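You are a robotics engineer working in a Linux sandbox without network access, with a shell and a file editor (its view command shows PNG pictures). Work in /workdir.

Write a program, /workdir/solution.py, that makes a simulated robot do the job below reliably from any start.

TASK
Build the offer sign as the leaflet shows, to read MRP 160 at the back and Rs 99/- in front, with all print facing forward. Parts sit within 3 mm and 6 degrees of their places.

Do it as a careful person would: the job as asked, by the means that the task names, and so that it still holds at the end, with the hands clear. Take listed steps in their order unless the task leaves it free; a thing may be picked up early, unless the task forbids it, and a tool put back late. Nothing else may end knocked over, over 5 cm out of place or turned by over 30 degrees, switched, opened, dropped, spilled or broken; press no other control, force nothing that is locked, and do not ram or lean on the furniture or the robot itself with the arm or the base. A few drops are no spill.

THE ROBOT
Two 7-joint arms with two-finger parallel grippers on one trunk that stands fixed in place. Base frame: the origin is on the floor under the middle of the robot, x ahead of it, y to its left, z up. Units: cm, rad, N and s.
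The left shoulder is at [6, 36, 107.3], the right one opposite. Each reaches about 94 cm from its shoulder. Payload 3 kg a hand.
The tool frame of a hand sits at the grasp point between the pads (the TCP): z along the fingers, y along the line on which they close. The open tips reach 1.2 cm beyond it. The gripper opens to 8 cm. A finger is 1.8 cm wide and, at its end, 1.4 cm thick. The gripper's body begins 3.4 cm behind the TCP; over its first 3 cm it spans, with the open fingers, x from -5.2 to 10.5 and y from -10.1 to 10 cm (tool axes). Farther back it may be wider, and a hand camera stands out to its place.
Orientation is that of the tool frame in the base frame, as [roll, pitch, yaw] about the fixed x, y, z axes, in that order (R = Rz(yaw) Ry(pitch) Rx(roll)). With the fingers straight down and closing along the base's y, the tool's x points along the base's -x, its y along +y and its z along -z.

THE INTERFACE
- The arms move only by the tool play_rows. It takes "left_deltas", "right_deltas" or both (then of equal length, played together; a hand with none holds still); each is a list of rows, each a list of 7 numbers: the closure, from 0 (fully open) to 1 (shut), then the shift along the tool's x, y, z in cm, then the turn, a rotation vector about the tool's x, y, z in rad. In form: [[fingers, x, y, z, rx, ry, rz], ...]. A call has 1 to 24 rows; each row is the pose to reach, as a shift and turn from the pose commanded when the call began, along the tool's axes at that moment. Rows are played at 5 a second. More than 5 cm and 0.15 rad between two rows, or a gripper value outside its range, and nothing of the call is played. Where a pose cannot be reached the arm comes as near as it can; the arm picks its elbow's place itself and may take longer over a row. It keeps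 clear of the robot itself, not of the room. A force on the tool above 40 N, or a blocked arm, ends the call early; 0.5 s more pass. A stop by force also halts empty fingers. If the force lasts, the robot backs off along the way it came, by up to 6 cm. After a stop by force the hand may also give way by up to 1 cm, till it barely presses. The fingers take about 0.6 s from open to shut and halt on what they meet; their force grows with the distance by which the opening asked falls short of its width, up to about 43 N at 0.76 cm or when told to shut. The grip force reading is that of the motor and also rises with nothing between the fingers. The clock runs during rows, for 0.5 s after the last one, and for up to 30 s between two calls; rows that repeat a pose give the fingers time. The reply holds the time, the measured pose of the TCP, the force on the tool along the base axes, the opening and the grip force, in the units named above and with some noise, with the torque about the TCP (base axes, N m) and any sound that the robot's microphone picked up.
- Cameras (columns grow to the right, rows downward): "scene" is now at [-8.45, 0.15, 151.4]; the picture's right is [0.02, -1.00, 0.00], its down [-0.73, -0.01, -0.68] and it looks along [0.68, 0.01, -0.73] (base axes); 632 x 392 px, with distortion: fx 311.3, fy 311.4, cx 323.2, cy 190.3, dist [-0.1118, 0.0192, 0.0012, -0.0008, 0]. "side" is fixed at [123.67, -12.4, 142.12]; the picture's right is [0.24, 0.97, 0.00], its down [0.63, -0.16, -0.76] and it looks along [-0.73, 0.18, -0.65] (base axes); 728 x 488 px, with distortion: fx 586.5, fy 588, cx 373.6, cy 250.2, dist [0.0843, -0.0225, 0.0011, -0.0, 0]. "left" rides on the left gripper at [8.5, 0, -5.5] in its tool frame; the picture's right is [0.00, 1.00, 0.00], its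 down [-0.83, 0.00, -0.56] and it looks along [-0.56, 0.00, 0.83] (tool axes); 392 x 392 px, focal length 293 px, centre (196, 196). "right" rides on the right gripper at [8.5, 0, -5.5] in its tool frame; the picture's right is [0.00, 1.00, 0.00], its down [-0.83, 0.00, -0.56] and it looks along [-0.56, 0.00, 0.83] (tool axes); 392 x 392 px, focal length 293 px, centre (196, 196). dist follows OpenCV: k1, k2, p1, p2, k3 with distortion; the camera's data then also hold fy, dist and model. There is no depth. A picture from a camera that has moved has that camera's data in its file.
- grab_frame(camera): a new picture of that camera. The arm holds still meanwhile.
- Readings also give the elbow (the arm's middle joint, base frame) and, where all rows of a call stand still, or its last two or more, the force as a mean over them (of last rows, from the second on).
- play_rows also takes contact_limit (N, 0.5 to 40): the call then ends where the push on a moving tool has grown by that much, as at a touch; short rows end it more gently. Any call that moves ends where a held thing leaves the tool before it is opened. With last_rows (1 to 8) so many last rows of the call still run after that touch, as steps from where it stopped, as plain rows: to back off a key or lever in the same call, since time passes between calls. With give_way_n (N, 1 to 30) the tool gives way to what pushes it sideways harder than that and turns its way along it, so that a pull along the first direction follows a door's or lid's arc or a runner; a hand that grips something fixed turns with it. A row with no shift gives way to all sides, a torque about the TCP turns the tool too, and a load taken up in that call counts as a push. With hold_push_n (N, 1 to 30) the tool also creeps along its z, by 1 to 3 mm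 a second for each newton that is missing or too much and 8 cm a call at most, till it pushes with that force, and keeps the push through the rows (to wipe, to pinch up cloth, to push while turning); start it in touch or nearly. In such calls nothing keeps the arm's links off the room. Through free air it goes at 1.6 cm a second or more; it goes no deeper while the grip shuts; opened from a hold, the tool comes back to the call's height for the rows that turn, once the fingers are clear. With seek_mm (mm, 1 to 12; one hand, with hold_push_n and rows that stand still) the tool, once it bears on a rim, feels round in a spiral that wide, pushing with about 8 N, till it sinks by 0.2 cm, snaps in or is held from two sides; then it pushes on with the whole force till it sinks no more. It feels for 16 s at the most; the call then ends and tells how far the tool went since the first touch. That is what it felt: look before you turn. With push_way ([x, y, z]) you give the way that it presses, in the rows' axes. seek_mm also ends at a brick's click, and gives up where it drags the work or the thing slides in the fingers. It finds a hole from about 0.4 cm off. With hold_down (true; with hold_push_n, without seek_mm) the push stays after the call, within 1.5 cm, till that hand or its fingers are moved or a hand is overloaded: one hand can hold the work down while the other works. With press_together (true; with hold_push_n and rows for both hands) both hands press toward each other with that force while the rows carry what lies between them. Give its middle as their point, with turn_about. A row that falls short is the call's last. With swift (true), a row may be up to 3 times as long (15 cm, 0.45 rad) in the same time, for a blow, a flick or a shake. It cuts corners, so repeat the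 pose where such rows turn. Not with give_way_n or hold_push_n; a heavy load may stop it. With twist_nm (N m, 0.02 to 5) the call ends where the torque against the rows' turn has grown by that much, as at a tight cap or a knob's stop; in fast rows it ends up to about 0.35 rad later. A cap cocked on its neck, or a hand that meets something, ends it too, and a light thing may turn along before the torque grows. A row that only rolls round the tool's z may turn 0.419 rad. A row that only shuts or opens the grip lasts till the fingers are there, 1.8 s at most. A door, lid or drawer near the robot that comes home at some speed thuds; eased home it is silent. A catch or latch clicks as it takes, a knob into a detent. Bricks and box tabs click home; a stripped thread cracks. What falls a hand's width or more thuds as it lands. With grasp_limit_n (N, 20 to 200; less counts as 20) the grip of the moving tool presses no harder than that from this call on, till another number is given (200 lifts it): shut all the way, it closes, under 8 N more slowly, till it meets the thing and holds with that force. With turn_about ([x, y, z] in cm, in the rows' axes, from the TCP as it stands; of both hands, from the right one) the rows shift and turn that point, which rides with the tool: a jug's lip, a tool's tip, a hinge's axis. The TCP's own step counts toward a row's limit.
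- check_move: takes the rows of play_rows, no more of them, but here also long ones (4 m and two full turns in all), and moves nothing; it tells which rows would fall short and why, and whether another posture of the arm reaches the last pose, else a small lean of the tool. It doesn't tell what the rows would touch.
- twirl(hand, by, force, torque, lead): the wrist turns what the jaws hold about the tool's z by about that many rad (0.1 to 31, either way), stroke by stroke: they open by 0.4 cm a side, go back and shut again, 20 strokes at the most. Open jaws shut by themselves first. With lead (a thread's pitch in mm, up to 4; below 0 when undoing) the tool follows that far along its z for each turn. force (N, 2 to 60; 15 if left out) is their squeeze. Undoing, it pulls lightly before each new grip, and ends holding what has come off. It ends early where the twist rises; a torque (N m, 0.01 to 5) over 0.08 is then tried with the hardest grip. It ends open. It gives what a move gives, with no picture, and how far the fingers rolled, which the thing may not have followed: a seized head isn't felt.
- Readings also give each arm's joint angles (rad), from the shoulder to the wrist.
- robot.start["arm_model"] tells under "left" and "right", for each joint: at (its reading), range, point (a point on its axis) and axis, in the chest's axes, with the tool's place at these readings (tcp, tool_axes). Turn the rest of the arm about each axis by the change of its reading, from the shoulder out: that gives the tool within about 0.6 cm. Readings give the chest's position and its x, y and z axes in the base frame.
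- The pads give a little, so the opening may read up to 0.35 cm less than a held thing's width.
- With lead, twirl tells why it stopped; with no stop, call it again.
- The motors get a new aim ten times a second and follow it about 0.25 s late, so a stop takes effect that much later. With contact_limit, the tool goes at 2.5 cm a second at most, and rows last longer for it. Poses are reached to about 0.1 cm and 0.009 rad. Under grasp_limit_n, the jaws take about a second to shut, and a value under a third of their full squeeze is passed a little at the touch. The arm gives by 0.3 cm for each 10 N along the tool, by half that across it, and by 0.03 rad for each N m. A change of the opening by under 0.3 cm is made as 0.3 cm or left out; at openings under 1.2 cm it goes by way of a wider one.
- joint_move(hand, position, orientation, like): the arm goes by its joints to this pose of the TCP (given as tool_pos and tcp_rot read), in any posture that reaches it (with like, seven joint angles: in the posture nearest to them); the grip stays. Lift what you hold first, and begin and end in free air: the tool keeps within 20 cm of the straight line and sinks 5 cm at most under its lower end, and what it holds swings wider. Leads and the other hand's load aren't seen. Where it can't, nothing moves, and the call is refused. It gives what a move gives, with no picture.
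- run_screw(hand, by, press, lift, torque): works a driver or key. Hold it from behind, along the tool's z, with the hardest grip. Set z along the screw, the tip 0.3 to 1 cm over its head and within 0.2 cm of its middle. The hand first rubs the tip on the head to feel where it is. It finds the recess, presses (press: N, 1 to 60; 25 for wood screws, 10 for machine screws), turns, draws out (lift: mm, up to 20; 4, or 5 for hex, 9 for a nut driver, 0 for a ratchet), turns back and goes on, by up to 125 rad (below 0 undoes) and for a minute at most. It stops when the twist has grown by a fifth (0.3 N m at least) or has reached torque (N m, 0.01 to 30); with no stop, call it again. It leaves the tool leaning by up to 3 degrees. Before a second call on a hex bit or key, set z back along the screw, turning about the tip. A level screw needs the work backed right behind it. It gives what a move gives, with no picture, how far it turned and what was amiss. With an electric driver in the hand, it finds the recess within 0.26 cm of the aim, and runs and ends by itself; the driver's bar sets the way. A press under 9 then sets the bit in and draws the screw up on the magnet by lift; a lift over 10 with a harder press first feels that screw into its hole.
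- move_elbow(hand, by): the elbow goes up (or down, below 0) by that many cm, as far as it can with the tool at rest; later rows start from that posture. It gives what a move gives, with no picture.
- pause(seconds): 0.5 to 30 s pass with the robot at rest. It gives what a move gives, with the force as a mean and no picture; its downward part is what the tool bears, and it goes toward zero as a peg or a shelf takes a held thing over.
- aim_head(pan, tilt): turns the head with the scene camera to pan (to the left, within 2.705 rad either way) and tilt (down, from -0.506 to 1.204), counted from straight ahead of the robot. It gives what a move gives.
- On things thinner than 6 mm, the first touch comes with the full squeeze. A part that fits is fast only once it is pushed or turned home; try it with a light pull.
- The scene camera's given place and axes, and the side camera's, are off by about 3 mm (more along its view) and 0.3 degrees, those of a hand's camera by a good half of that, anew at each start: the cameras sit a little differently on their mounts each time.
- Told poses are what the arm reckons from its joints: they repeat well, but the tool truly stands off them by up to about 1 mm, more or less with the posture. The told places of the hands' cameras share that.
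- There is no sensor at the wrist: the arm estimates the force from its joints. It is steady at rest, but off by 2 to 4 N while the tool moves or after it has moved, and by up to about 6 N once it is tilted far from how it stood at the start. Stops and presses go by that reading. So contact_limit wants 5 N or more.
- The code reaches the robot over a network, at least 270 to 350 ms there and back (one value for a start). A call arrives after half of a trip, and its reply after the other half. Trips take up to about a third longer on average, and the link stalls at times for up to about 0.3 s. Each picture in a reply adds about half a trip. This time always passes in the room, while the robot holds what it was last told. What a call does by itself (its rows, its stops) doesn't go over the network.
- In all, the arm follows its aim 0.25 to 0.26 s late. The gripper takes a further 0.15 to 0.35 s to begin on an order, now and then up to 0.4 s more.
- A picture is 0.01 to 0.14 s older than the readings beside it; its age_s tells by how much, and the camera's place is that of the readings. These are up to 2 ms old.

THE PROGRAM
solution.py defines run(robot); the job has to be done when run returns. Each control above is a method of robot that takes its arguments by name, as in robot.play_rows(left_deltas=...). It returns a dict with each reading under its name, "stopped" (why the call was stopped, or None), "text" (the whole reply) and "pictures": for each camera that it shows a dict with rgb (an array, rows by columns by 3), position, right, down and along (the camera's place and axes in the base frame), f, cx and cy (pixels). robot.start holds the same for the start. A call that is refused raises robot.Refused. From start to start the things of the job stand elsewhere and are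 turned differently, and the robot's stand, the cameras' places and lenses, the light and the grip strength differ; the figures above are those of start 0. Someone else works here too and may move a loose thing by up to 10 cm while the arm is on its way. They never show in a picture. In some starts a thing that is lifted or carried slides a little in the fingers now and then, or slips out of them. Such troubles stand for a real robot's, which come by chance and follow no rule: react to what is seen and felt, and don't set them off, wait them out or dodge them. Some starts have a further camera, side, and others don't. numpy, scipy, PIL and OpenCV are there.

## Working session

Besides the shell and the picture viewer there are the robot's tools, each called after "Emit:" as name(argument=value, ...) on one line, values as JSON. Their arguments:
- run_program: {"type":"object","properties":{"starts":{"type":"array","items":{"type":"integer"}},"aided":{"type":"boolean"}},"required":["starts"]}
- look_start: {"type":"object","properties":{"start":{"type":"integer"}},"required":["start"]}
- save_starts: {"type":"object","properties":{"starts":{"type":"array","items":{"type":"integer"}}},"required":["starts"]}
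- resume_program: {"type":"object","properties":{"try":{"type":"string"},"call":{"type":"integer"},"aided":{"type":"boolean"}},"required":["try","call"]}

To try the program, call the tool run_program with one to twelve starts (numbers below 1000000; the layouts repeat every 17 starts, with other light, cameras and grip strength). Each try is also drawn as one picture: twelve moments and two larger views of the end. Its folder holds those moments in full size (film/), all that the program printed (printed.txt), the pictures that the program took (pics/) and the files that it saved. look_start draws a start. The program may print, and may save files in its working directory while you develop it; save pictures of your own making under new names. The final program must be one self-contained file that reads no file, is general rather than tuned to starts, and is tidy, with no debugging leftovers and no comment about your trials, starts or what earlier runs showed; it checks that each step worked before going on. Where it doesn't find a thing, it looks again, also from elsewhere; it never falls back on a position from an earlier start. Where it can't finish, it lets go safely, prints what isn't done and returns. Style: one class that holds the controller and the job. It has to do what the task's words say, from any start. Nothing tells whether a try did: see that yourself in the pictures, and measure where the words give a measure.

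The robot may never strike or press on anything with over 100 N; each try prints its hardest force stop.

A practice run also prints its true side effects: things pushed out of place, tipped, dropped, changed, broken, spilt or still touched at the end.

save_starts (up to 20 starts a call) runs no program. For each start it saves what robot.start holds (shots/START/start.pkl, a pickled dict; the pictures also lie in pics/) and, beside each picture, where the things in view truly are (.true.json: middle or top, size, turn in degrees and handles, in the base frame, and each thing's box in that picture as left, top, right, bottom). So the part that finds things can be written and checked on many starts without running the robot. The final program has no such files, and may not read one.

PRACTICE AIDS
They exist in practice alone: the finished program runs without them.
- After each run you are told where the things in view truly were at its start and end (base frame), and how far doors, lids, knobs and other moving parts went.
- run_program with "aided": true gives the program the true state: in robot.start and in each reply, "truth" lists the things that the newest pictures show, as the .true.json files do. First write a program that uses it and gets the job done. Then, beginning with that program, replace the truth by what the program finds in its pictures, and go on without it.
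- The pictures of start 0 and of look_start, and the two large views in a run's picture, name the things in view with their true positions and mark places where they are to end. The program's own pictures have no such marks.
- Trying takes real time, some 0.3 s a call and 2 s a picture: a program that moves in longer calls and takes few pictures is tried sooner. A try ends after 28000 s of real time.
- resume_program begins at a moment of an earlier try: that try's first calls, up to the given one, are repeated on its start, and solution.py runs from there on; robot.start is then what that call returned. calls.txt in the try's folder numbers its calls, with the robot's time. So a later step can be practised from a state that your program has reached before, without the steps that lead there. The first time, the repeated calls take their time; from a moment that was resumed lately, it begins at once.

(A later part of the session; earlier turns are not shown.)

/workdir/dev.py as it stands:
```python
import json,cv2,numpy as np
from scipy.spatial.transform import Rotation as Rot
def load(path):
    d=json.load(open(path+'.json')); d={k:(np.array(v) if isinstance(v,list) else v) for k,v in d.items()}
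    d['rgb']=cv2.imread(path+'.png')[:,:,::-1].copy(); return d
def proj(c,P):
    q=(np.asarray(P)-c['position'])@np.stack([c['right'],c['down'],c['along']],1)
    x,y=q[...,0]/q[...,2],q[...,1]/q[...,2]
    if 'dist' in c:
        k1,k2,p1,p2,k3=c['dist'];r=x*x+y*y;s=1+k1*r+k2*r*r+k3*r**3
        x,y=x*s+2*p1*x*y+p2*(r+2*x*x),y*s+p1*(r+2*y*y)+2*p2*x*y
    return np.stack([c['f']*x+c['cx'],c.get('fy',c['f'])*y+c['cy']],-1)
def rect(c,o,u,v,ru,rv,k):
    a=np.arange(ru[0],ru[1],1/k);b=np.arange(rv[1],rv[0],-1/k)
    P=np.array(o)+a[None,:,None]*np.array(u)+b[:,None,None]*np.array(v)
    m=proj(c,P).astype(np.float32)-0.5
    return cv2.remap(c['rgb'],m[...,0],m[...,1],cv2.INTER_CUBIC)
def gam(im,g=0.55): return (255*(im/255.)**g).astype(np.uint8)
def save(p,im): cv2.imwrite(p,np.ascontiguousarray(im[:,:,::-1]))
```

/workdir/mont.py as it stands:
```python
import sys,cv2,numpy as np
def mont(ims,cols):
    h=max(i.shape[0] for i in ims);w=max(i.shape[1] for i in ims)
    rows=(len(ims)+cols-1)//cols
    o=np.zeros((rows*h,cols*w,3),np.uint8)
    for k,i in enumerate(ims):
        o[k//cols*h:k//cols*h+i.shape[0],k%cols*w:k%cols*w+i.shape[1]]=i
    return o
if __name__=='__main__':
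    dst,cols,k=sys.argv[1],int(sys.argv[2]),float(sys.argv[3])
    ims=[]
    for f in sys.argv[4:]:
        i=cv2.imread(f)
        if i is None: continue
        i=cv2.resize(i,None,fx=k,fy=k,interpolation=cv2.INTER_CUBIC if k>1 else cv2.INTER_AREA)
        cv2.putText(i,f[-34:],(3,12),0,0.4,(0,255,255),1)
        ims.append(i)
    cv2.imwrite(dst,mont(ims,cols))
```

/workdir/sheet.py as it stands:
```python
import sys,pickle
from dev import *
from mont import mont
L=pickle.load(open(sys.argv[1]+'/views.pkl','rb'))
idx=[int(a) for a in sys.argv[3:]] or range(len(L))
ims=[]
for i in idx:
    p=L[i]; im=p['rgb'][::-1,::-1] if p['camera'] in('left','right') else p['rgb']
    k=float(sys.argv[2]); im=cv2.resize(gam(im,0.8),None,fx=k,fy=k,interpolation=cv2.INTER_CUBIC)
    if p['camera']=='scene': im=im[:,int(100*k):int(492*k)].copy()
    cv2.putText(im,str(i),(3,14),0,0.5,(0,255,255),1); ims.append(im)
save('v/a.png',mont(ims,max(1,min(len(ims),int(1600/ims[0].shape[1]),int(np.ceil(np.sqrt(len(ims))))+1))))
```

Emit:
run_program(starts=[19,20,21,22,23,24,25,26], aided=true)

```text
start 19: the program ran to its end; ended at 116 s after 59 calls; force stops 0; side effects: none; picture: runs/008_start19/film.png
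truly, at the start (base frame, cm): sign base middle [63.6, 7.9, 76.9], turned 1.0 degrees; red word block middle [84.2, 9.5, 76.3], turned 166.0 degrees; white one block middle [62.5, -0.8, 76.3], turned 178.0 degrees; white six block middle [73.4, -4.8, 76.3], turned 122.0 degrees; white zero block middle [48.6, 8.2, 76.3], turned -89.0 degrees; green word block middle [44.6, 16.7, 76.3], turned -177.0 degrees; yellow nine block middle [65.3, -9.1, 76.3], turned 151.0 degrees; yellow nine block middle [48.1, -2.7, 76.3], turned 144.0 degrees; yellow stroke block middle [87.1, 20.6, 76.3], turned 56.0 degrees; sign post middle [76.8, 18.0, 79.3], turned -89.0 degrees; sign post middle [81.6, 18.1, 79.3], turned -89.0 degrees; sign header middle [60.3, 18.2, 77.1], turned -2.0 degrees; sign leaflet middle [66.1, 35.6, 87.3], turned 5.0 degrees; post holder middle [79.2, 18.1, 75.5], turned 91.0 degrees; yellow five block middle [77.5, 8.5, 76.3], turned -2.0 degrees; white eight block middle [48.2, 1.5, 76.3], turned -4.0 degrees
truly, at the end (base frame, cm): sign base middle [63.6, 7.9, 76.9], turned 1.0 degrees; red word block middle [84.2, 9.5, 76.3], turned 166.0 degrees; white one block middle [62.5, -0.8, 76.3], turned 178.0 degrees; white six block middle [73.5, -4.8, 76.3], turned 122.0 degrees; white zero block middle [48.6, 8.2, 76.3], turned -89.0 degrees; green word block middle [44.6, 16.7, 76.3], turned -177.0 degrees; yellow nine block middle [65.2, -9.2, 76.3], turned 151.0 degrees; yellow nine block middle [48.1, -2.7, 76.3], turned 144.0 degrees; yellow stroke block middle [87.1, 20.6, 76.3], turned 56.0 degrees; sign post middle [76.8, 18.0, 79.3], turned -89.0 degrees; sign post middle [81.6, 18.1, 79.3], turned -89.0 degrees; sign header middle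 [60.3, 18.2, 77.1], turned -2.0 degrees; white eight block middle [48.2, 1.5, 76.3], turned -4.0 degrees; yellow five block middle [77.5, 8.5, 76.3], turned -2.0 degrees; post holder middle [79.2, 18.1, 75.5], turned 91.0 degrees; soap middle [97.0, -6.0, 75.3], turned 3.0 degrees

start 20: the program ran to its end; ended at 133 s after 74 calls; force stops 0; side effects: none; picture: runs/008_start20/film.png
truly, at the start (base frame, cm): sign base middle [61.4, 10.6, 76.9], turned -2.0 degrees; red word block middle [62.9, -7.6, 76.3], turned -163.0 degrees; white one block middle [54.9, -3.5, 76.3], turned -71.0 degrees; white six block middle [62.8, 20.6, 76.3], turned 127.0 degrees; white zero block middle [83.1, -10.1, 76.3], turned 151.0 degrees; green word block middle [42.0, -2.7, 76.3], turned 80.0 degrees; yellow nine block middle [73.0, -10.3, 76.3], turned -95.0 degrees; yellow nine block middle [59.8, -1.9, 76.3], turned -155.0 degrees; yellow stroke block middle [68.3, -4.3, 76.3], turned -150.0 degrees; sign post middle [75.4, 16.9, 79.3], turned -103.0 degrees; sign post middle [80.1, 15.8, 79.3], turned -103.0 degrees; sign header middle [43.0, 13.4, 77.1], turned -56.0 degrees; sign leaflet middle [66.0, 38.0, 87.3], turned -2.0 degrees; white eight block middle [48.2, 1.5, 76.3], turned -4.0 degrees; post holder middle [77.8, 16.4, 75.5], turned 77.0 degrees; yellow five block middle [77.5, 8.5, 76.3], turned -2.0 degrees
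truly, at the end (base frame, cm): sign base middle [61.4, 10.6, 76.9], turned -2.0 degrees; red word block middle [63.0, -7.5, 76.3], turned -163.0 degrees; white one block middle [54.9, -3.5, 76.3], turned -71.0 degrees; white six block middle [62.8, 20.6, 76.3], turned 127.0 degrees; white zero block middle [83.1, -10.1, 76.3], turned 151.0 degrees; green word block middle [42.0, -2.6, 76.3], turned 80.0 degrees; yellow nine block middle [73.0, -10.3, 76.3], turned -95.0 degrees; yellow nine block middle [59.8, -1.9, 76.3], turned -155.0 degrees; yellow stroke block middle [68.3, -4.3, 76.3], turned -150.0 degrees; sign post middle [75.4, 16.9, 79.3], turned -103.0 degrees; sign post middle [80.1, 15.8, 79.3], turned -103.0 degrees; sign header middle [43.0, 13.4, 77.1], turned -56.0 degrees; yellow five block middle [77.5, 8.5, 76.3], turned -2.0 degrees; soap middle [97.0, -6.0, 75.3], turned 3.0 degrees; cistern block middle [97.0, 0.6, 75.3], turned -4.0 degrees; white eight block middle [48.2, 1.5, 76.3], turned -4.0 degrees

start 21: the program ran to its end; ended at 137 s after 74 calls; force stops 0; side effects: none; picture: runs/008_start21/film.png
truly, at the start (base frame, cm): sign base middle [63.6, 2.4, 76.9], turned -2.0 degrees; red word block middle [48.0, 1.3, 76.3], turned 107.0 degrees; white one block middle [41.4, -3.0, 76.3], turned 143.0 degrees; white six block middle [83.6, -4.0, 76.3], turned 47.0 degrees; white zero block middle [61.3, -11.1, 76.3], turned 101.0 degrees; green word block middle [55.4, -13.3, 76.3], turned 145.0 degrees; yellow nine block middle [67.9, -11.3, 76.3], turned 42.0 degrees; yellow nine block middle [44.1, 19.1, 76.3], turned 162.0 degrees; yellow stroke block middle [87.6, 16.9, 76.3], turned -129.0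 degrees; sign post middle [69.6, 18.1, 79.3], turned -95.0 degrees; sign post middle [74.4, 17.7, 79.3], turned -95.0 degrees; sign header middle [52.0, 13.3, 77.1], turned 6.0 degrees; sign leaflet middle [68.8, 32.7, 87.3], turned -3.0 degrees; white eight block middle [48.2, -3.5, 76.3], turned -4.0 degrees; yellow five block middle [77.5, 3.5, 76.3], turned -2.0 degrees; post holder middle [72.0, 17.9, 75.5], turned 85.0 degrees
truly, at the end (base frame, cm): sign base middle [63.6, 2.4, 76.9], turned -2.0 degrees; red word block middle [48.1, 1.3, 76.3], turned 107.0 degrees; white one block middle [41.5, -3.0, 76.3], turned 143.0 degrees; white six block middle [83.6, -4.0, 76.3], turned 47.0 degrees; white zero block middle [61.4, -11.1, 76.3], turned 101.0 degrees; green word block middle [55.4, -13.3, 76.3], turned 145.0 degrees; yellow nine block middle [67.9, -11.3, 76.3], turned 42.0 degrees; yellow nine block middle [44.1, 19.1, 76.3], turned 162.0 degrees; yellow stroke block middle [87.6, 16.9, 76.3], turned -129.0 degrees; sign post middle [69.6, 18.1, 79.3], turned -95.0 degrees; sign post middle [74.4, 17.7, 79.3], turned -95.0 degrees; sign header middle [52.0, 13.3, 77.1], turned 6.0 degrees; white eight block middle [48.2, -3.5, 76.3], turned -4.0 degrees; yellow five block middle [77.5, 3.5, 76.3], turned -2.0 degrees; post holder middle [72.0, 17.9, 75.5], turned 85.0 degrees; soap middle [97.0, -11.0, 75.3], turned 3.0 degrees

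start 22: the program ran to its end; ended at 140 s after 74 calls; force stops 0; side effects: none; picture: runs/008_start22/film.png
truly, at the start (base frame, cm): sign base middle [62.5, 5.9, 76.9], turned -5.0 degrees; red word block middle [50.3, -6.6, 76.3], turned -102.0 degrees; white one block middle [43.8, 9.9, 76.3], turned 11.0 degrees; white six block middle [72.2, -9.8, 76.3], turned -59.0 degrees; white zero block middle [41.1, -6.5, 76.3], turned 75.0 degrees; green word block middle [72.7, -3.9, 76.3], turned 1.0 degrees; yellow nine block middle [75.9, 3.4, 76.3], turned -73.0 degrees; yellow nine block middle [60.2, -8.2, 76.3], turned 102.0 degrees; yellow stroke block middle [82.8, 4.5, 76.3], turned -92.0 degrees; sign post middle [74.0, 16.9, 79.3], turned -93.0 degrees; sign post middle [78.8, 16.7, 79.3], turned -93.0 degrees; sign header middle [52.7, 17.4, 77.1], turned -5.0 degrees; sign leaflet middle [67.2, 31.6, 87.3], turned 0.0 degrees; white eight block middle [48.2, 1.5, 76.3], turned -4.0 degrees; post holder middle [76.4, 16.8, 75.5], turned 87.0 degrees; yellow five block middle [77.5, 8.5, 76.3], turned -2.0 degrees
truly, at the end (base frame, cm): sign base middle [62.5, 5.9, 76.9], turned -5.0 degrees; red word block middle [52.8, 1.6, 76.9], turned -113.0 degrees; white one block middle [43.8, 9.9, 76.3], turned 11.0 degrees; white six block middle [72.3, -9.9, 76.3], turned -59.0 degrees; white zero block middle [41.1, -6.6, 76.3], turned 75.0 degrees; green word block middle [72.7, -3.9, 76.3], turned 1.0 degrees; yellow nine block middle [75.9, 3.4, 76.3], turned -73.0 degrees; yellow nine block middle [60.2, -8.2, 76.3], turned 102.0 degrees; yellow stroke block middle [82.8, 4.5, 76.3], turned -92.0 degrees; sign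 post middle [74.0, 16.9, 79.3], turned -93.0 degrees; sign post middle [78.8, 16.7, 79.3], turned -93.0 degrees; sign header middle [52.7, 17.4, 77.1], turned -5.0 degrees; white eight block middle [48.2, 1.5, 76.3], turned -4.0 degrees; yellow five block middle [77.5, 8.5, 76.3], turned -2.0 degrees

start 23: the program ran to its end; ended at 126 s after 74 calls; force stops 0; side effects: none; picture: runs/008_start23/film.png
truly, at the start (base frame, cm): sign base middle [57.8, 7.1, 76.9], turned 0.0 degrees; red word block middle [77.3, -8.4, 76.3], turned -159.0 degrees; white one block middle [49.5, -7.0, 76.3], turned -53.0 degrees; white six block middle [63.0, -6.8, 76.3], turned 2.0 degrees; white zero block middle [44.3, 17.3, 76.3], turned 112.0 degrees; green word block middle [71.6, -6.3, 76.3], turned -127.0 degrees; yellow nine block middle [71.6, 2.0, 76.3], turned 131.0 degrees; yellow nine block middle [54.9, 17.3, 76.3], turned 1.0 degrees; yellow stroke block middle [78.8, -3.5, 76.3], turned -151.0 degrees; sign post middle [67.3, 19.6, 79.3], turned -66.0 degrees; sign post middle [71.7, 21.5, 79.3], turned -66.0 degrees; sign header middle [47.8, 23.7, 77.1], turned -8.0 degrees; sign leaflet middle [58.0, 40.4, 87.3], turned 5.0 degrees; white eight block middle [43.2, 1.5, 76.3], turned -4.0 degrees; post holder middle [69.5, 20.6, 75.5], turned 114.0 degrees; yellow five block middle [72.5, 8.5, 76.3], turned -2.0 degrees
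truly, at the end (base frame, cm): sign base middle [57.8, 7.1, 76.9], turned 0.0 degrees; red word block middle [77.4, -8.5, 76.3], turned -159.0 degrees; white one block middle [49.6, -7.0, 76.3], turned -53.0 degrees; white six block middle [63.0, -6.9, 76.3], turned 2.0 degrees; white zero block middle [44.3, 17.3, 76.3], turned 112.0 degrees; green word block middle [71.6, -6.3, 76.3], turned -127.0 degrees; yellow nine block middle [71.6, 2.0, 76.3], turned 131.0 degrees; yellow nine block middle [54.9, 17.3, 76.3], turned 1.0 degrees; yellow stroke block middle [78.8, -3.5, 76.3], turned -151.0 degrees; sign post middle [67.3, 19.6, 79.3], turned -66.0 degrees; sign post middle [71.7, 21.5, 79.3], turned -66.0 degrees; sign header middle [47.8, 23.7, 77.1], turned -8.0 degrees; yellow five block middle [72.5, 8.5, 76.3], turned -2.0 degrees; white eight block middle [43.2, 1.5, 76.3], turned -4.0 degrees; post holder middle [69.5, 20.6, 75.5], turned 114.0 degrees; soap middle [92.0, -6.0, 75.3], turned 3.0 degrees

start 24: the program ran to its end; ended at 132 s after 74 calls; force stops 0; side effects: none; picture: runs/008_start24/film.png
truly, at the start (base frame, cm): sign base middle [62.2, 2.6, 76.9], turned -1.0 degrees; red word block middle [46.8, -9.1, 76.3], turned 45.0 degrees; white one block middle [45.9, 1.9, 76.3], turned -57.0 degrees; white six block middle [82.6, 3.2, 76.3], turned 95.0 degrees; white zero block middle [42.5, 7.7, 76.3], turned 17.0 degrees; green word block middle [56.6, -16.0, 76.3], turned 128.0 degrees; yellow nine block middle [68.4, -6.9, 76.3], turned 164.0 degrees; yellow nine block middle [66.8, -15.6, 76.3], turned -77.0 degrees; yellow stroke block middle [58.0, -10.2, 76.3], turned 5.0 degrees; sign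 post middle [76.1, 11.4, 79.3], turned -101.0 degrees; sign post middle [80.9, 10.4, 79.3], turned -101.0 degrees; sign header middle [48.7, 15.4, 77.1], turned 8.0 degrees; sign leaflet middle [67.3, 30.6, 87.3], turned 0.0 degrees; white eight block middle [48.2, -3.5, 76.3], turned -4.0 degrees; post holder middle [78.5, 10.9, 75.5], turned 79.0 degrees; yellow five block middle [77.5, 3.5, 76.3], turned -2.0 degrees
truly, at the end (base frame, cm): sign base middle [62.2, 2.6, 76.9], turned -1.0 degrees; red word block middle [46.9, -9.0, 76.3], turned 45.0 degrees; white one block middle [45.9, 2.0, 76.3], turned -57.0 degrees; white six block middle [82.6, 3.2, 76.3], turned 95.0 degrees; white zero block middle [42.5, 7.7, 76.3], turned 17.0 degrees; green word block middle [56.6, -16.0, 76.3], turned 128.0 degrees; yellow nine block middle [68.4, -6.9, 76.3], turned 164.0 degrees; yellow nine block middle [66.8, -15.6, 76.3], turned -77.0 degrees; yellow stroke block middle [58.0, -10.2, 76.3], turned 5.0 degrees; sign post middle [76.1, 11.4, 79.3], turned -101.0 degrees; sign post middle [80.9, 10.4, 79.3], turned -101.0 degrees; sign header middle [48.7, 15.4, 77.1], turned 8.0 degrees; white eight block middle [48.2, -3.5, 76.3], turned -4.0 degrees; sign leaflet middle [67.3, 30.6, 87.3], turned 0.0 degrees; yellow five block middle [77.5, 3.5, 76.3], turned -2.0 degrees; post holder middle [78.5, 10.9, 75.5], turned 79.0 degrees

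start 25: the program ran to its end; ended at 130 s after 74 calls; force stops 0; side effects: none; picture: runs/008_start25/film.png
truly, at the start (base frame, cm): sign base middle [57.6, 2.8, 76.9], turned 0.0 degrees; red word block middle [57.5, -7.4, 76.3], turned -152.0 degrees; white one block middle [39.0, -9.7, 76.3], turned 141.0 degrees; white six block middle [82.4, 7.5, 76.3], turned -119.0 degrees; white zero block middle [41.6, 9.7, 76.3], turned -30.0 degrees; green word block middle [67.3, -14.6, 76.3], turned -125.0 degrees; yellow nine block middle [71.4, -7.9, 76.3], turned 75.0 degrees; yellow nine block middle [49.8, -13.6, 76.3], turned -27.0 degrees; yellow stroke block middle [60.1, -12.3, 76.3], turned 34.0 degrees; sign post middle [71.6, 9.0, 79.3], turned -72.0 degrees; sign post middle [76.2, 10.5, 79.3], turned -72.0 degrees; sign header middle [57.6, 13.4, 77.1], turned 172.0 degrees; sign leaflet middle [56.0, 34.4, 87.3], turned 2.0 degrees; white eight block middle [43.2, -3.5, 76.3], turned -4.0 degrees; post holder middle [73.9, 9.7, 75.5], turned 108.0 degrees; yellow five block middle [72.5, 3.5, 76.3], turned -2.0 degrees
truly, at the end (base frame, cm): sign base middle [57.6, 2.8, 76.9], turned 0.0 degrees; red word block middle [57.5, -7.4, 76.3], turned -152.0 degrees; white one block middle [39.0, -9.7, 76.3], turned 141.0 degrees; white six block middle [82.4, 7.5, 76.3], turned -119.0 degrees; white zero block middle [41.6, 9.7, 76.3], turned -30.0 degrees; green word block middle [67.2, -14.5, 76.3], turned -125.0 degrees; yellow nine block middle [71.4, -7.8, 76.3], turned 75.0 degrees; yellow nine block middle [49.8, -13.6, 76.3], turned -27.0 degrees; yellow stroke block middle [60.1, -12.3, 76.3], turned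 34.0 degrees; sign post middle [71.6, 9.0, 79.3], turned -72.0 degrees; sign post middle [76.2, 10.5, 79.3], turned -72.0 degrees; sign header middle [57.6, 13.4, 77.1], turned 172.0 degrees; yellow five block middle [72.5, 3.5, 76.3], turned -2.0 degrees; post holder middle [73.9, 9.7, 75.5], turned 108.0 degrees; soap middle [92.0, -11.0, 75.3], turned 3.0 degrees; cistern block middle [92.0, -4.4, 75.3], turned -4.0 degrees

start 26: the program ran to its end; ended at 79 s after 42 calls; force stops 0; side effects: none; picture: runs/008_start26/film.png
truly, at the start (base frame, cm): sign base middle [52.8, 2.1, 76.9], turned 0.0 degrees; red word block middle [71.4, -2.1, 76.3], turned 44.0 degrees; white one block middle [31.7, -7.3, 76.3], turned -179.0 degrees; white six block middle [74.4, 26.0, 76.3], turned 6.0 degrees; white zero block middle [37.8, -13.8, 76.3], turned -148.0 degrees; green word block middle [58.2, -7.4, 76.3], turned -165.0 degrees; yellow nine block middle [66.5, -1.3, 76.3], turned 50.0 degrees; yellow nine block middle [29.2, -15.4, 76.3], turned -86.0 degrees; yellow stroke block middle [38.1, -9.2, 76.3], turned 22.0 degrees; sign post middle [60.4, 13.0, 79.3], turned -95.0 degrees; sign post middle [65.2, 12.6, 79.3], turned -95.0 degrees; sign header middle [41.4, 12.0, 77.1], turned 6.0 degrees; sign leaflet middle [49.2, 32.8, 87.3], turned 2.0 degrees; post holder middle [62.8, 12.8, 75.5], turned 85.0 degrees; yellow five block middle [67.5, 3.5, 76.3], turned -2.0 degrees; soap middle [87.0, -11.0, 75.3], turned 3.0 degrees
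truly, at the end (base frame, cm): sign base middle [52.8, 2.1, 76.9], turned 0.0 degrees; red word block middle [71.4, -2.1, 76.3], turned 44.0 degrees; white one block middle [31.6, -7.3, 76.3], turned -179.0 degrees; white six block middle [74.4, 26.0, 76.3], turned 6.0 degrees; white zero block middle [37.8, -13.8, 76.3], turned -148.0 degrees; green word block middle [58.2, -7.4, 76.3], turned -165.0 degrees; yellow nine block middle [66.5, -1.3, 76.3], turned 50.0 degrees; yellow nine block middle [29.2, -15.4, 76.3], turned -86.0 degrees; yellow stroke block middle [38.1, -9.2, 76.3], turned 22.0 degrees; sign post middle [60.4, 13.0, 79.3], turned -95.0 degrees; sign post middle [65.2, 12.6, 79.3], turned -95.0 degrees; sign header middle [41.4, 12.0, 77.1], turned 6.0 degrees; white eight block middle [38.2, -3.5, 76.3], turned -4.0 degrees; yellow five block middle [67.5, 3.5, 76.3], turned -2.0 degrees; post holder middle [62.8, 12.8, 75.5], turned 85.0 degrees; sign leaflet middle [49.2, 32.8, 87.3], turned 2.0 degrees
```

Emit:
run_program(starts=[27,28,29,30,31,32,33], aided=true)

```text
start 27: the program ran to its end; ended at 131 s after 74 calls; force stops 0; side effects: none; picture: runs/009_start27/film.png
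truly, at the start (base frame, cm): sign base middle [62.8, 2.1, 76.9], turned 0.0 degrees; red word block middle [87.6, 11.8, 76.3], turned -20.0 degrees; white one block middle [38.6, -11.6, 76.3], turned 124.0 degrees; white six block middle [75.3, -8.4, 76.3], turned 59.0 degrees; white zero block middle [55.9, -11.0, 76.3], turned 167.0 degrees; green word block middle [61.6, -7.1, 76.3], turned -139.0 degrees; yellow nine block middle [68.2, -7.3, 76.3], turned 120.0 degrees; yellow nine block middle [80.1, -10.8, 76.3], turned 149.0 degrees; yellow stroke block middle [77.2, -16.0, 76.3], turned 172.0 degrees; sign post middle [72.1, 18.1, 79.3], turned -114.0 degrees; sign post middle [76.5, 16.1, 79.3], turned -114.0 degrees; sign header middle [53.7, 16.0, 77.1], turned -15.0 degrees; sign leaflet middle [68.3, 32.5, 87.3], turned -2.0 degrees; post holder middle [74.3, 17.1, 75.5], turned 66.0 degrees; white eight block middle [48.2, -3.5, 76.3], turned -4.0 degrees; yellow five block middle [77.5, 3.5, 76.3], turned -2.0 degrees
truly, at the end (base frame, cm): sign base middle [62.8, 2.1, 76.9], turned 0.0 degrees; red word block middle [87.6, 11.8, 76.3], turned -20.0 degrees; white one block middle [38.7, -11.6, 76.3], turned 124.0 degrees; white six block middle [75.3, -8.4, 76.3], turned 59.0 degrees; white zero block middle [55.9, -11.0, 76.3], turned 167.0 degrees; green word block middle [61.6, -7.1, 76.3], turned -139.0 degrees; yellow nine block middle [68.2, -7.3, 76.3], turned 120.0 degrees; yellow nine block middle [80.1, -10.8, 76.3], turned 149.0 degrees; yellow stroke block middle [77.2, -16.0, 76.3], turned 172.0 degrees; sign post middle [72.1, 18.1, 79.3], turned -114.0 degrees; sign post middle [76.5, 16.1, 79.3], turned -114.0 degrees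; sign header middle [53.7, 16.0, 77.1], turned -15.0 degrees; yellow five block middle [77.5, 3.5, 76.3], turned -2.0 degrees; soap middle [97.0, -11.0, 75.3], turned 3.0 degrees; cistern block middle [97.0, -4.4, 75.3], turned -4.0 degrees; polish tin middle [97.0, 2.2, 75.3], turned 10.0 degrees

start 28: the program ran to its end; ended at 79 s after 42 calls; force stops 1, the hardest at 40 N; side effects: none; picture: runs/009_start28/film.png
truly, at the start (base frame, cm): sign base middle [57.8, 2.1, 76.9], turned 0.0 degrees; red word block middle [61.3, 18.4, 76.3], turned -82.0 degrees; white one block middle [42.5, 4.6, 76.3], turned 165.0 degrees; white six block middle [44.3, 0.1, 76.3], turned -172.0 degrees; white zero block middle [61.0, -8.7, 76.3], turned 75.0 degrees; green word block middle [56.6, 11.3, 76.3], turned 88.0 degrees; yellow nine block middle [47.6, 13.0, 76.3], turned -4.0 degrees; yellow nine block middle [45.5, -11.4, 76.3], turned -41.0 degrees; yellow stroke block middle [56.4, -7.7, 76.3], turned 175.0 degrees; sign post middle [77.1, 10.3, 79.3], turned -102.0 degrees; sign post middle [81.7, 9.2, 79.3], turned -102.0 degrees; sign header middle [36.6, 3.3, 77.1], turned -82.0 degrees; sign leaflet middle [54.2, 32.1, 87.3], turned 3.0 degrees; white eight block middle [43.2, -3.5, 76.3], turned -4.0 degrees; yellow five block middle [72.5, 3.5, 76.3], turned -2.0 degrees
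truly, at the end (base frame, cm): sign base middle [57.8, 2.1, 76.9], turned 0.0 degrees; red word block middle [61.3, 18.4, 76.3], turned -82.0 degrees; white one block middle [42.5, 4.6, 76.3], turned 165.0 degrees; white six block middle [44.3, 0.1, 76.3], turned -172.0 degrees; white zero block middle [61.0, -8.7, 76.3], turned 75.0 degrees; green word block middle [56.6, 11.3, 76.3], turned 88.0 degrees; yellow nine block middle [47.6, 13.0, 76.3], turned -4.0 degrees; yellow nine block middle [45.5, -11.3, 76.3], turned -41.0 degrees; yellow stroke block middle [56.4, -7.7, 76.3], turned 175.0 degrees; sign post middle [77.1, 10.3, 79.3], turned -102.0 degrees; sign post middle [81.7, 9.2, 79.3], turned -102.0 degrees; sign header middle [36.6, 3.3, 77.1], turned -82.0 degrees; white eight block middle [43.2, -3.5, 76.3], turned -4.0 degrees; yellow five block middle [72.5, 3.5, 76.3], turned -2.0 degrees; post holder middle [79.4, 9.7, 75.5], turned 78.0 degrees; sign leaflet middle [54.2, 32.1, 87.3], turned 3.0 degrees

start 29: the program ran to its end; ended at 132 s after 74 calls; force stops 0; side effects: none; picture: runs/009_start29/film.png
truly, at the start (base frame, cm): sign base middle [53.7, -7.5, 76.9], turned 103.0 degrees; red word block middle [65.1, -2.2, 76.3], turned 137.0 degrees; white one block middle [53.3, 7.0, 76.3], turned 75.0 degrees; white six block middle [69.4, -10.6, 76.3], turned 163.0 degrees; white zero block middle [31.5, -17.0, 76.3], turned 91.0 degrees; green word block middle [42.8, -0.2, 76.3], turned -78.0 degrees; yellow nine block middle [76.4, -4.7, 76.3], turned -50.0 degrees; yellow nine block middle [32.2, -12.6, 76.3], turned 154.0 degrees; yellow stroke block middle [74.6, -13.8, 76.3], turned 136.0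 degrees; sign post middle [66.7, 13.3, 79.3], turned -88.0 degrees; sign post middle [71.5, 13.5, 79.3], turned -88.0 degrees; sign header middle [35.7, 10.0, 77.1], turned -109.0 degrees; sign leaflet middle [50.0, 33.4, 87.3], turned -4.0 degrees; yellow five block middle [67.5, 3.5, 76.3], turned -2.0 degrees; post holder middle [69.1, 13.4, 75.5], turned 92.0 degrees; white eight block middle [38.2, -3.5, 76.3], turned -4.0 degrees
truly, at the end (base frame, cm): sign base middle [53.7, -7.5, 76.9], turned 103.0 degrees; red word block middle [65.2, -2.2, 76.3], turned 137.0 degrees; white one block middle [53.3, 7.1, 76.3], turned 75.0 degrees; white six block middle [69.4, -10.6, 76.3], turned 163.0 degrees; white zero block middle [31.5, -17.0, 76.3], turned 91.0 degrees; green word block middle [42.8, -0.2, 76.3], turned -78.0 degrees; yellow nine block middle [76.4, -4.7, 76.3], turned -50.0 degrees; yellow nine block middle [32.2, -12.6, 76.3], turned 154.0 degrees; yellow stroke block middle [74.6, -13.8, 76.3], turned 136.0 degrees; sign post middle [66.7, 13.3, 79.3], turned -88.0 degrees; sign post middle [71.5, 13.5, 79.3], turned -88.0 degrees; sign header middle [35.7, 10.0, 77.1], turned -109.0 degrees; yellow five block middle [67.5, 3.5, 76.3], turned -2.0 degrees; soap middle [87.0, -11.0, 75.3], turned 3.0 degrees; cistern block middle [87.0, -4.4, 75.3], turned -4.0 degrees; polish tin middle [87.0, 2.2, 75.3], turned 10.0 degrees

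start 30: the program ran to its end; ended at 131 s after 74 calls; force stops 0; side effects: none; picture: runs/009_start30/film.png
truly, at the start (base frame, cm): sign base middle [51.5, 0.5, 76.9], turned -1.0 degrees; red word block middle [77.1, 9.4, 76.3], turned -91.0 degrees; white one block middle [73.1, 4.6, 76.3], turned 173.0 degrees; white six block middle [49.8, 9.9, 76.3], turned 178.0 degrees; white zero block middle [32.4, -5.0, 76.3], turned 34.0 degrees; green word block middle [49.8, -11.8, 76.3], turned 21.0 degrees; yellow nine block middle [76.7, 0.0, 76.3], turned -89.0 degrees; yellow nine block middle [44.0, -18.2, 76.3], turned -162.0 degrees; yellow stroke block middle [71.3, -1.0, 76.3], turned -42.0 degrees; sign post middle [65.7, 11.6, 79.3], turned -98.0 degrees; sign post middle [70.4, 11.0, 79.3], turned -98.0 degrees; sign header middle [41.8, 15.3, 77.1], turned -1.0 degrees; sign leaflet middle [51.6, 32.2, 87.3], turned -12.0 degrees; white eight block middle [38.2, -3.5, 76.3], turned -4.0 degrees; yellow five block middle [67.5, 3.5, 76.3], turned -2.0 degrees; post holder middle [68.1, 11.3, 75.5], turned 82.0 degrees
truly, at the end (base frame, cm): sign base middle [51.5, 0.5, 76.9], turned -1.0 degrees; red word block middle [77.1, 9.4, 76.3], turned -91.0 degrees; white one block middle [73.1, 4.6, 76.3], turned 173.0 degrees; white six block middle [49.8, 9.9, 76.3], turned 178.0 degrees; white zero block middle [32.4, -5.0, 76.3], turned 34.0 degrees; green word block middle [49.8, -11.8, 76.3], turned 21.0 degrees; yellow nine block middle [76.7, 0.0, 76.3], turned -89.0 degrees; yellow nine block middle [44.1, -18.2, 76.3], turned -162.0 degrees; yellow stroke block middle [71.3, -1.0, 76.3], turned -42.0 degrees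; sign post middle [65.7, 11.6, 79.3], turned -98.0 degrees; sign post middle [70.4, 11.0, 79.3], turned -98.0 degrees; sign header middle [41.8, 15.3, 77.1], turned -1.0 degrees; white eight block middle [38.2, -3.5, 76.3], turned -4.0 degrees; yellow five block middle [67.5, 3.5, 76.3], turned -2.0 degrees; post holder middle [68.1, 11.3, 75.5], turned 82.0 degrees; sign leaflet middle [51.6, 32.2, 87.3], turned -12.0 degrees

start 31: the program ran to its end; ended at 131 s after 75 calls; force stops 0; side effects: none; picture: runs/009_start31/film.png
truly, at the start (base frame, cm): sign base middle [62.8, 7.1, 76.9], turned 0.0 degrees; red word block middle [82.1, -3.6, 76.3], turned -127.0 degrees; white one block middle [47.5, -7.6, 76.3], turned -36.0 degrees; white six block middle [69.0, -12.1, 76.3], turned -175.0 degrees; white zero block middle [68.0, -2.5, 76.3], turned -142.0 degrees; green word block middle [64.4, -9.7, 76.3], turned 125.0 degrees; yellow nine block middle [75.8, -4.4, 76.3], turned -69.0 degrees; yellow nine block middle [50.1, -2.7, 76.3], turned -153.0 degrees; yellow stroke block middle [86.8, 14.3, 76.3], turned -102.0 degrees; sign post middle [73.4, 18.6, 79.3], turned -64.0 degrees; sign post middle [77.7, 20.7, 79.3], turned -64.0 degrees; sign header middle [56.1, 21.7, 77.1], turned 8.0 degrees; sign leaflet middle [63.6, 39.4, 87.3], turned 0.0 degrees; white eight block middle [48.2, 1.5, 76.3], turned -4.0 degrees; post holder middle [75.6, 19.7, 75.5], turned 116.0 degrees; yellow five block middle [77.5, 8.5, 76.3], turned -2.0 degrees
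truly, at the end (base frame, cm): sign base middle [62.8, 7.1, 76.9], turned 0.0 degrees; red word block middle [82.1, -3.6, 76.3], turned -127.0 degrees; white one block middle [47.5, -7.6, 76.3], turned -36.0 degrees; white six block middle [69.0, -12.3, 76.3], turned -175.0 degrees; white zero block middle [68.0, -2.5, 76.3], turned -142.0 degrees; green word block middle [64.4, -9.8, 76.3], turned 125.0 degrees; yellow nine block middle [75.8, -4.3, 76.3], turned -69.0 degrees; yellow nine block middle [50.1, -2.7, 76.3], turned -153.0 degrees; yellow stroke block middle [86.8, 14.3, 76.3], turned -102.0 degrees; sign post middle [73.4, 18.6, 79.3], turned -64.0 degrees; sign post middle [77.7, 20.7, 79.3], turned -64.0 degrees; sign header middle [56.1, 21.7, 77.1], turned 8.0 degrees; yellow five block middle [77.5, 8.5, 76.3], turned -2.0 degrees; soap middle [97.0, -6.0, 75.3], turned 3.0 degrees; cistern block middle [97.0, 0.6, 75.3], turned -4.0 degrees; post holder middle [75.6, 19.7, 75.5], turned 116.0 degrees

start 32: the program ran to its end; ended at 129 s after 74 calls; force stops 0; side effects: none; picture: runs/009_start32/film.png
truly, at the start (base frame, cm): sign base middle [63.5, 7.5, 76.9], turned 175.0 degrees; red word block middle [56.7, 19.3, 76.3], turned -13.0 degrees; white one block middle [49.8, 16.3, 76.3], turned -46.0 degrees; white six block middle [76.4, -2.4, 76.3], turned -8.0 degrees; white zero block middle [41.7, 24.8, 76.3], turned -46.0 degrees; green word block middle [48.5, 0.7, 76.3], turned 4.0 degrees; yellow nine block middle [76.1, 28.5, 76.3], turned -44.0 degrees; yellow nine block middle [42.5, 6.3, 76.3], turned -37.0 degrees; yellow stroke block middle [87.2, 18.7, 76.3], turned -171.0 degrees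; sign post middle [71.7, 22.0, 79.3], turned -113.0 degrees; sign post middle [76.1, 20.1, 79.3], turned -113.0 degrees; sign header middle [57.0, 24.6, 77.1], turned -2.0 degrees; sign leaflet middle [60.1, 42.8, 87.3], turned 2.0 degrees; white eight block middle [48.2, 6.5, 76.3], turned -4.0 degrees; post holder middle [73.9, 21.1, 75.5], turned 67.0 degrees; yellow five block middle [77.5, 13.5, 76.3], turned -2.0 degrees
truly, at the end (base frame, cm): sign base middle [63.5, 7.5, 76.9], turned 175.0 degrees; red word block middle [56.7, 19.3, 76.3], turned -13.0 degrees; white one block middle [49.8, 16.3, 76.3], turned -46.0 degrees; white six block middle [76.4, -2.4, 76.3], turned -8.0 degrees; white zero block middle [41.7, 24.8, 76.3], turned -46.0 degrees; green word block middle [48.4, 0.5, 76.3], turned 3.0 degrees; yellow nine block middle [76.1, 28.5, 76.3], turned -44.0 degrees; yellow nine block middle [42.6, 6.3, 76.3], turned -37.0 degrees; yellow stroke block middle [87.2, 18.7, 76.3], turned -171.0 degrees; sign post middle [71.7, 22.0, 79.3], turned -113.0 degrees; sign post middle [76.1, 20.1, 79.3], turned -113.0 degrees; sign header middle [57.0, 24.6, 77.1], turned -2.0 degrees; white eight block middle [48.2, 6.5, 76.3], turned -4.0 degrees; post holder middle [73.9, 21.1, 75.5], turned 67.0 degrees; yellow five block middle [77.5, 13.5, 76.3], turned -2.0 degrees; sign leaflet middle [60.1, 42.8, 87.3], turned 2.0 degrees

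start 33: the program ran to its end; ended at 146 s after 75 calls; force stops 0; side effects: none; picture: runs/009_start33/film.png
truly, at the start (base frame, cm): sign base middle [63.3, 2.7, 76.9], turned -4.0 degrees; red word block middle [78.5, -12.8, 76.3], turned 37.0 degrees; white one block middle [45.1, 8.8, 76.3], turned -49.0 degrees; white six block middle [74.6, 15.9, 76.3], turned -134.0 degrees; white zero block middle [40.8, -2.6, 76.3], turned 118.0 degrees; green word block middle [56.3, -7.0, 76.3], turned -179.0 degrees; yellow nine block middle [67.7, -15.8, 76.3], turned 134.0 degrees; yellow nine block middle [74.8, -7.8, 76.3], turned 4.0 degrees; yellow stroke block middle [64.8, -8.6, 76.3], turned -54.0 degrees; sign post middle [80.3, 12.0, 79.3], turned -64.0 degrees; sign post middle [84.6, 14.1, 79.3], turned -64.0 degrees; sign header middle [49.1, 14.1, 77.1], turned -3.0 degrees; sign leaflet middle [62.7, 35.6, 87.3], turned -13.0 degrees; post holder middle [82.5, 13.0, 75.5], turned 116.0 degrees; yellow five block middle [77.5, 3.5, 76.3], turned -2.0 degrees; white eight block middle [48.2, -3.5, 76.3], turned -4.0 degrees
truly, at the end (base frame, cm): sign base middle [63.3, 2.7, 76.9], turned -4.0 degrees; red word block middle [78.6, -12.7, 76.3], turned 37.0 degrees; white one block middle [45.1, 8.8, 76.3], turned -49.0 degrees; white six block middle [74.6, 15.9, 76.3], turned -134.0 degrees; white zero block middle [40.9, -2.7, 76.3], turned 118.0 degrees; green word block middle [56.3, -7.0, 76.3], turned -179.0 degrees; yellow nine block middle [67.7, -15.7, 76.3], turned 134.0 degrees; yellow nine block middle [74.8, -7.8, 76.3], turned 4.0 degrees; yellow stroke block middle [64.8, -8.6, 76.3], turned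 -54.0 degrees; sign post middle [80.3, 12.0, 79.3], turned -64.0 degrees; sign post middle [84.6, 14.1, 79.3], turned -64.0 degrees; sign header middle [49.1, 14.1, 77.1], turned -3.0 degrees; yellow five block middle [77.5, 3.5, 76.3], turned -2.0 degrees; white eight block middle [48.2, -3.5, 76.3], turned -4.0 degrees; soap middle [97.0, -11.0, 75.3], turned 3.0 degrees; cistern block middle [97.0, -4.4, 75.3], turned -4.0 degrees
```

```bash
cd /workdir; for r in runs/008* runs/009*; do echo $r $(grep -c 'REL shut' $r/log.txt); grep -E 'MOVED|>>|SHORT|UNREACH' $r/log.txt | grep -v 'changed by as much' | cut -c1-330; grep -E 'REL (shut|lift|carry|back)' $r/log.txt | awk '{s=$0; sub(/.*in tool/,"",s); print $2,s}' | tr -s ' ' | awk 'BEGIN{ORS=""}{print $0 (NR%4==0?"\n":" | ")}' | sed 's/open//g' | cut -c1-200 | awk -F'|' '{print $1 "|" $4}'; done
```

```text
runs/008_start19 2
shut [-0.01 0.03 1.69]  1.8 31.3 | back [-0.04 -0.03 1.67]  1.8 30.6
shut [-0.08 0.01 1.74]  1.8 30.5 | back [-0.08 0.01 1.69]  1.8 30.4
runs/008_start20 3
shut [-0.02 0.02 1.76]  1.73 37.0 | back [0. 0.01 1.95]  1.73 36.5
shut [-0.05 -0.02 1.64]  1.8 37.4 | back [-0.01 0.04 1.67]  1.8 37.2
shut [-0.01 -0.07 1.66]  1.8 37.2 | back [-0.07 -0. 1.64]  1.8 36.5
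runs/008_start21 3
shut [0.03 0. 1.77]  1.75 29.5 | back [0.01 0.04 1.78]  1.75 29.0
shut [-0.01 -0.03 1.78]  1.75 29.4 | back [-0.06 -0.01 1.75]  1.75 29.1
shut [0.02 0.03 1.77]  1.75 28.9 | back [ 0.06 -0.04 1.76]  1.75 29.1
runs/008_start22 3
   >> play_rows ['heard: thud', 'stopped in row 10 (right hand): the held thing left the tool; the commanded pose is now the measured one']
SHORT (1.391330298671024, 0.12260298561635803)
shut [-0.02 0. 1.7 ]  1.81 38.1 | back [-8.58 -0.71 14.04]  0.0 29.5
shut [0.03 0.02 1.68]  1.81 38.2 | back [ 0.08 -0.03 1.69]  1.81 37.9
shut [0.08 0.02 1.7 ]  1.81 38.3 | back [ 0.11 -0.04 1.72]  1.81 38.3
runs/008_start23 3
shut [-0.1 -0.17 1.73]  1.81 40.0 | back [-0.09 -0.11 1.68]  1.81 40.7
shut [ 0. -0.05 1.69]  1.81 39.8 | back [-0.08 -0.02 1.74]  1.81 39.9
shut [-0.01 -0.15 1.69]  1.81 39.9 | back [ 0.02 -0.12 1.66]  1.81 39.8
runs/008_start24 3
shut [-0.03 0.03 1.65]  1.79 24.9 | back [-0.08 -0.02 1.68]  1.79 25.2
shut [0.02 0.03 1.64]  1.79 24.7 | back [-0.01 0.01 1.69]  1.79 24.4
shut [-0.01 0.03 1.71]  1.79 24.9 | back [ 0.02 -0.04 1.71]  1.79 24.6
runs/008_start25 3
shut [-0. 0.04 1.72]  1.79 20.4 | back [0. 0.01 1.68]  1.79 20.9
shut [0.02 0.11 1.69]  1.79 21.3 | back [0.05 0.14 1.7 ]  1.79 21.0
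shut [0.06 0.05 1.71]  1.79 21.1 | back [0.04 0.04 1.64]  1.79 21.2
runs/008_start26 1
shut [ 0.06 -0.04 1.71]  1.8 43.8 | back [0.12 0.02 1.71]  1.8 43.6
runs/009_start27 3
shut [ 0.08 -0.02 1.65]  1.81 26.3 | back [ 0.02 -0.01 1.62]  1.81 26.8
shut [-0.02 0. 1.7 ]  1.81 26.9 | back [-0.07 0.06 1.71]  1.81 27.1
shut [ 0.03 -0. 1.7 ]  1.81 26.8 | back [0.1 0.04 1.67]  1.81 26.7
runs/009_start28 1
   >> play_rows ['stops so far: 1, the hardest at 40 N', 'stopped in row 3 (right hand): the force on the tool passed its limit at 40 N (the readings are from after the stop); the commanded pose is now the measured one']
   >> play_rows ['stops so far: 1, the hardest at 40 N']
   >> play_rows ['stops so far: 1, the hardest at 40 N']
shut [-0.01 0.12 1.71]  1.72 39.9 | back [-0.02 0.04 1.72]  1.72 39.8
runs/009_start29 3
shut [ 0.01 -0.01 1.7 ]  1.8 20.2 | back [-0.01 -0.01 1.74]  1.8 19.6
shut [-0.07 0.01 1.7 ]  1.8 20.3 | back [-0.05 0.01 1.67]  1.8 20.2
shut [ 0.03 -0.01 1.71]  1.8 20.3 | back [-0.01 0.02 1.69]  1.8 20.6
runs/009_start30 3
shut [-0.05 0.05 1.72]  1.8 28.9 | back [-0.05 0.04 1.65]  1.8 29.3
shut [0. 0.03 1.75]  1.74 28.7 | back [0.07 0.06 1.79]  1.74 29.5
shut [-0.06 -0.01 1.76]  1.76 28.6 | back [-0.04 0.04 1.79]  1.76 28.7
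runs/009_start31 3
shut [ 0.01 -0.08 1.72]  1.8 33.2 | back [-0.02 -0.05 1.7 ]  1.8 32.6
shut [ 0.03 -0.03 1.72]  1.8 33.1 | back [ 0.1 -0. 1.7]  1.8 33.1
shut [-0.07 -0. 1.69]  1.8 32.7 | back [-0.18 0.02 1.71]  1.8 33.1
runs/009_start32 3
shut [-0.08 -0.04 1.75]  1.81 34.7 | back [-0.07 -0.08 1.79]  1.81 35.1
shut [ 0.01 -0.12 1.59]  1.81 35.0 | back [ 0.09 -0.03 1.53]  1.81 34.8
shut [-0.04 -0.03 1.74]  1.81 34.6 | back [-0.06 -0.06 1.75]  1.81 34.7
runs/009_start33 3
shut [-0.02 0.03 1.65]  1.8 36.6 | back [-0. 0.03 1.69]  1.8 37.0
shut [ 0.15 -0.07 1.72]  1.8 37.1 | back [ 0.1 -0.03 1.68]  1.8 37.1
shut [ 0.01 -0.04 1.64]  1.8 36.6 | back [ 0.83 10.67 14.68]  1.8 36.7
```

```bash
cd /workdir
grep -A9 'REL hover red' runs/008_start22/log.txt | cut -c1-200; grep -A9 'REL hover red' runs/008_start20/log.txt | grep REL| cut -c1-200; grep -B4 -A2 'passed its limit' runs/009_start28/log.txt | cut -c1-200; python3 sheet.py runs/008_start22 1.0 9 10 11 12
```

```text
REL hover red word block [50.3, -6.6, 76.3] -102.0 0 in tool [ 0.01 -0.   14.69] open 3.16 0.1
REL near red word block [50.3, -6.6, 76.3] -102.0 0 in tool [-0.01 -0.01  6.62] open 3.16 0.1
REL down red word block [50.3, -6.6, 76.3] -102.0 0 in tool [-0.02 -0.01  1.72] open 3.16 0.1
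REL shut red word block [50.3, -6.6, 76.3] -102.0 0 in tool [-0.02  0.    1.7 ] open 1.81 38.1
REL lift red word block [50.3, -6.7, 89.3] -102.0 0 in tool [ 0.02 -0.02  1.68] open 1.81 39.0
   >> play_rows ['heard: thud', 'stopped in row 10 (right hand): the held thing left the tool; the commanded pose is now the measured one']
SHORT (1.391330298671024, 0.12260298561635803)
REL carry red word block [52.8, 1.6, 76.9] -113.0 90 in tool [ 9.19 -2.08 14.18] open 0.0 29.6
right t 75.3 trav [50.3 -6.6 91. ] err [-0.04 -0.03 -0.06] [-0.001 -0.005  0.001] q [-0.05  0.24  0.64  2.28 -0.23  0.68 -0.61] ik [ 0.59  0.19  0.    2.28 -0.    0.67 -0.78]
REL back red word block [52.8, 1.6, 76.9] -113.0 90 in tool [-8.58 -0.71 14.04] open 0.0 29.5
REL hover red word block [62.9, -7.6, 76.3] -163.0 0 in tool [ 0.05  0.15 14.73] open 3.18 0.1
REL near red word block [62.9, -7.6, 76.3] -163.0 0 in tool [-0.05  0.03  6.73] open 3.18 0.0
REL down red word block [62.9, -7.6, 76.3] -163.0 0 in tool [-0.02  0.02  1.76] open 3.18 0.1
REL shut red word block [62.9, -7.6, 76.3] -163.0 0 in tool [-0.02  0.02  1.76] open 1.73 37.0
REL lift red word block [62.9, -7.6, 89.3] -163.0 0 in tool [-0.03 -0.03  1.69] open 1.73 36.9
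REL carry red word block [61.4, 10.6, 89.1] -180.0 0 in tool [0.   0.04 1.96] open 1.73 37.2
REL back red word block [62.9, -7.5, 89.1] -163.0 0 in tool [0.   0.01 1.95] open 1.73 36.5
right t 67.6 trav [57.8  2.1 91. ] err [ 0.02 -0.05 -0.06] [-0.004 -0.002 -0.002] q [-1.8  -0.64  2.35  1.82  0.56  0.92  0.29] ik [0.63 0.47 0.   1.85 0.   0.82 0.63]
REL carry yellow nine block [57.8, 2.1, 89.3] 0.0 0 in tool [-0.    0.04  1.69] open 1.72 40.5
right t 71.6 trav [ 45.5 -11.4  91. ] err [-0.05 -0.02  0.02] [ 0.001 -0.004 -0.   ] q [-1.13 -0.22  1.72  2.5   0.37  0.64  1.01] ik [0.56 0.03 0.   2.51 0.   0.6  1.27]
REL back yellow nine block [45.5, -11.4, 89.3] -41.0 0 in tool [-0.02  0.04  1.72] open 1.72 39.8
   >> play_rows ['stops so far: 1, the hardest at 40 N', 'stopped in row 3 (right hand): the force on the tool passed its limit at 40 N (the readings are from after the stop); the commanded pose is no
   >> play_rows ['stops so far: 1, the hardest at 40 N']
   >> play_rows ['stops so far: 1, the hardest at 40 N']
```

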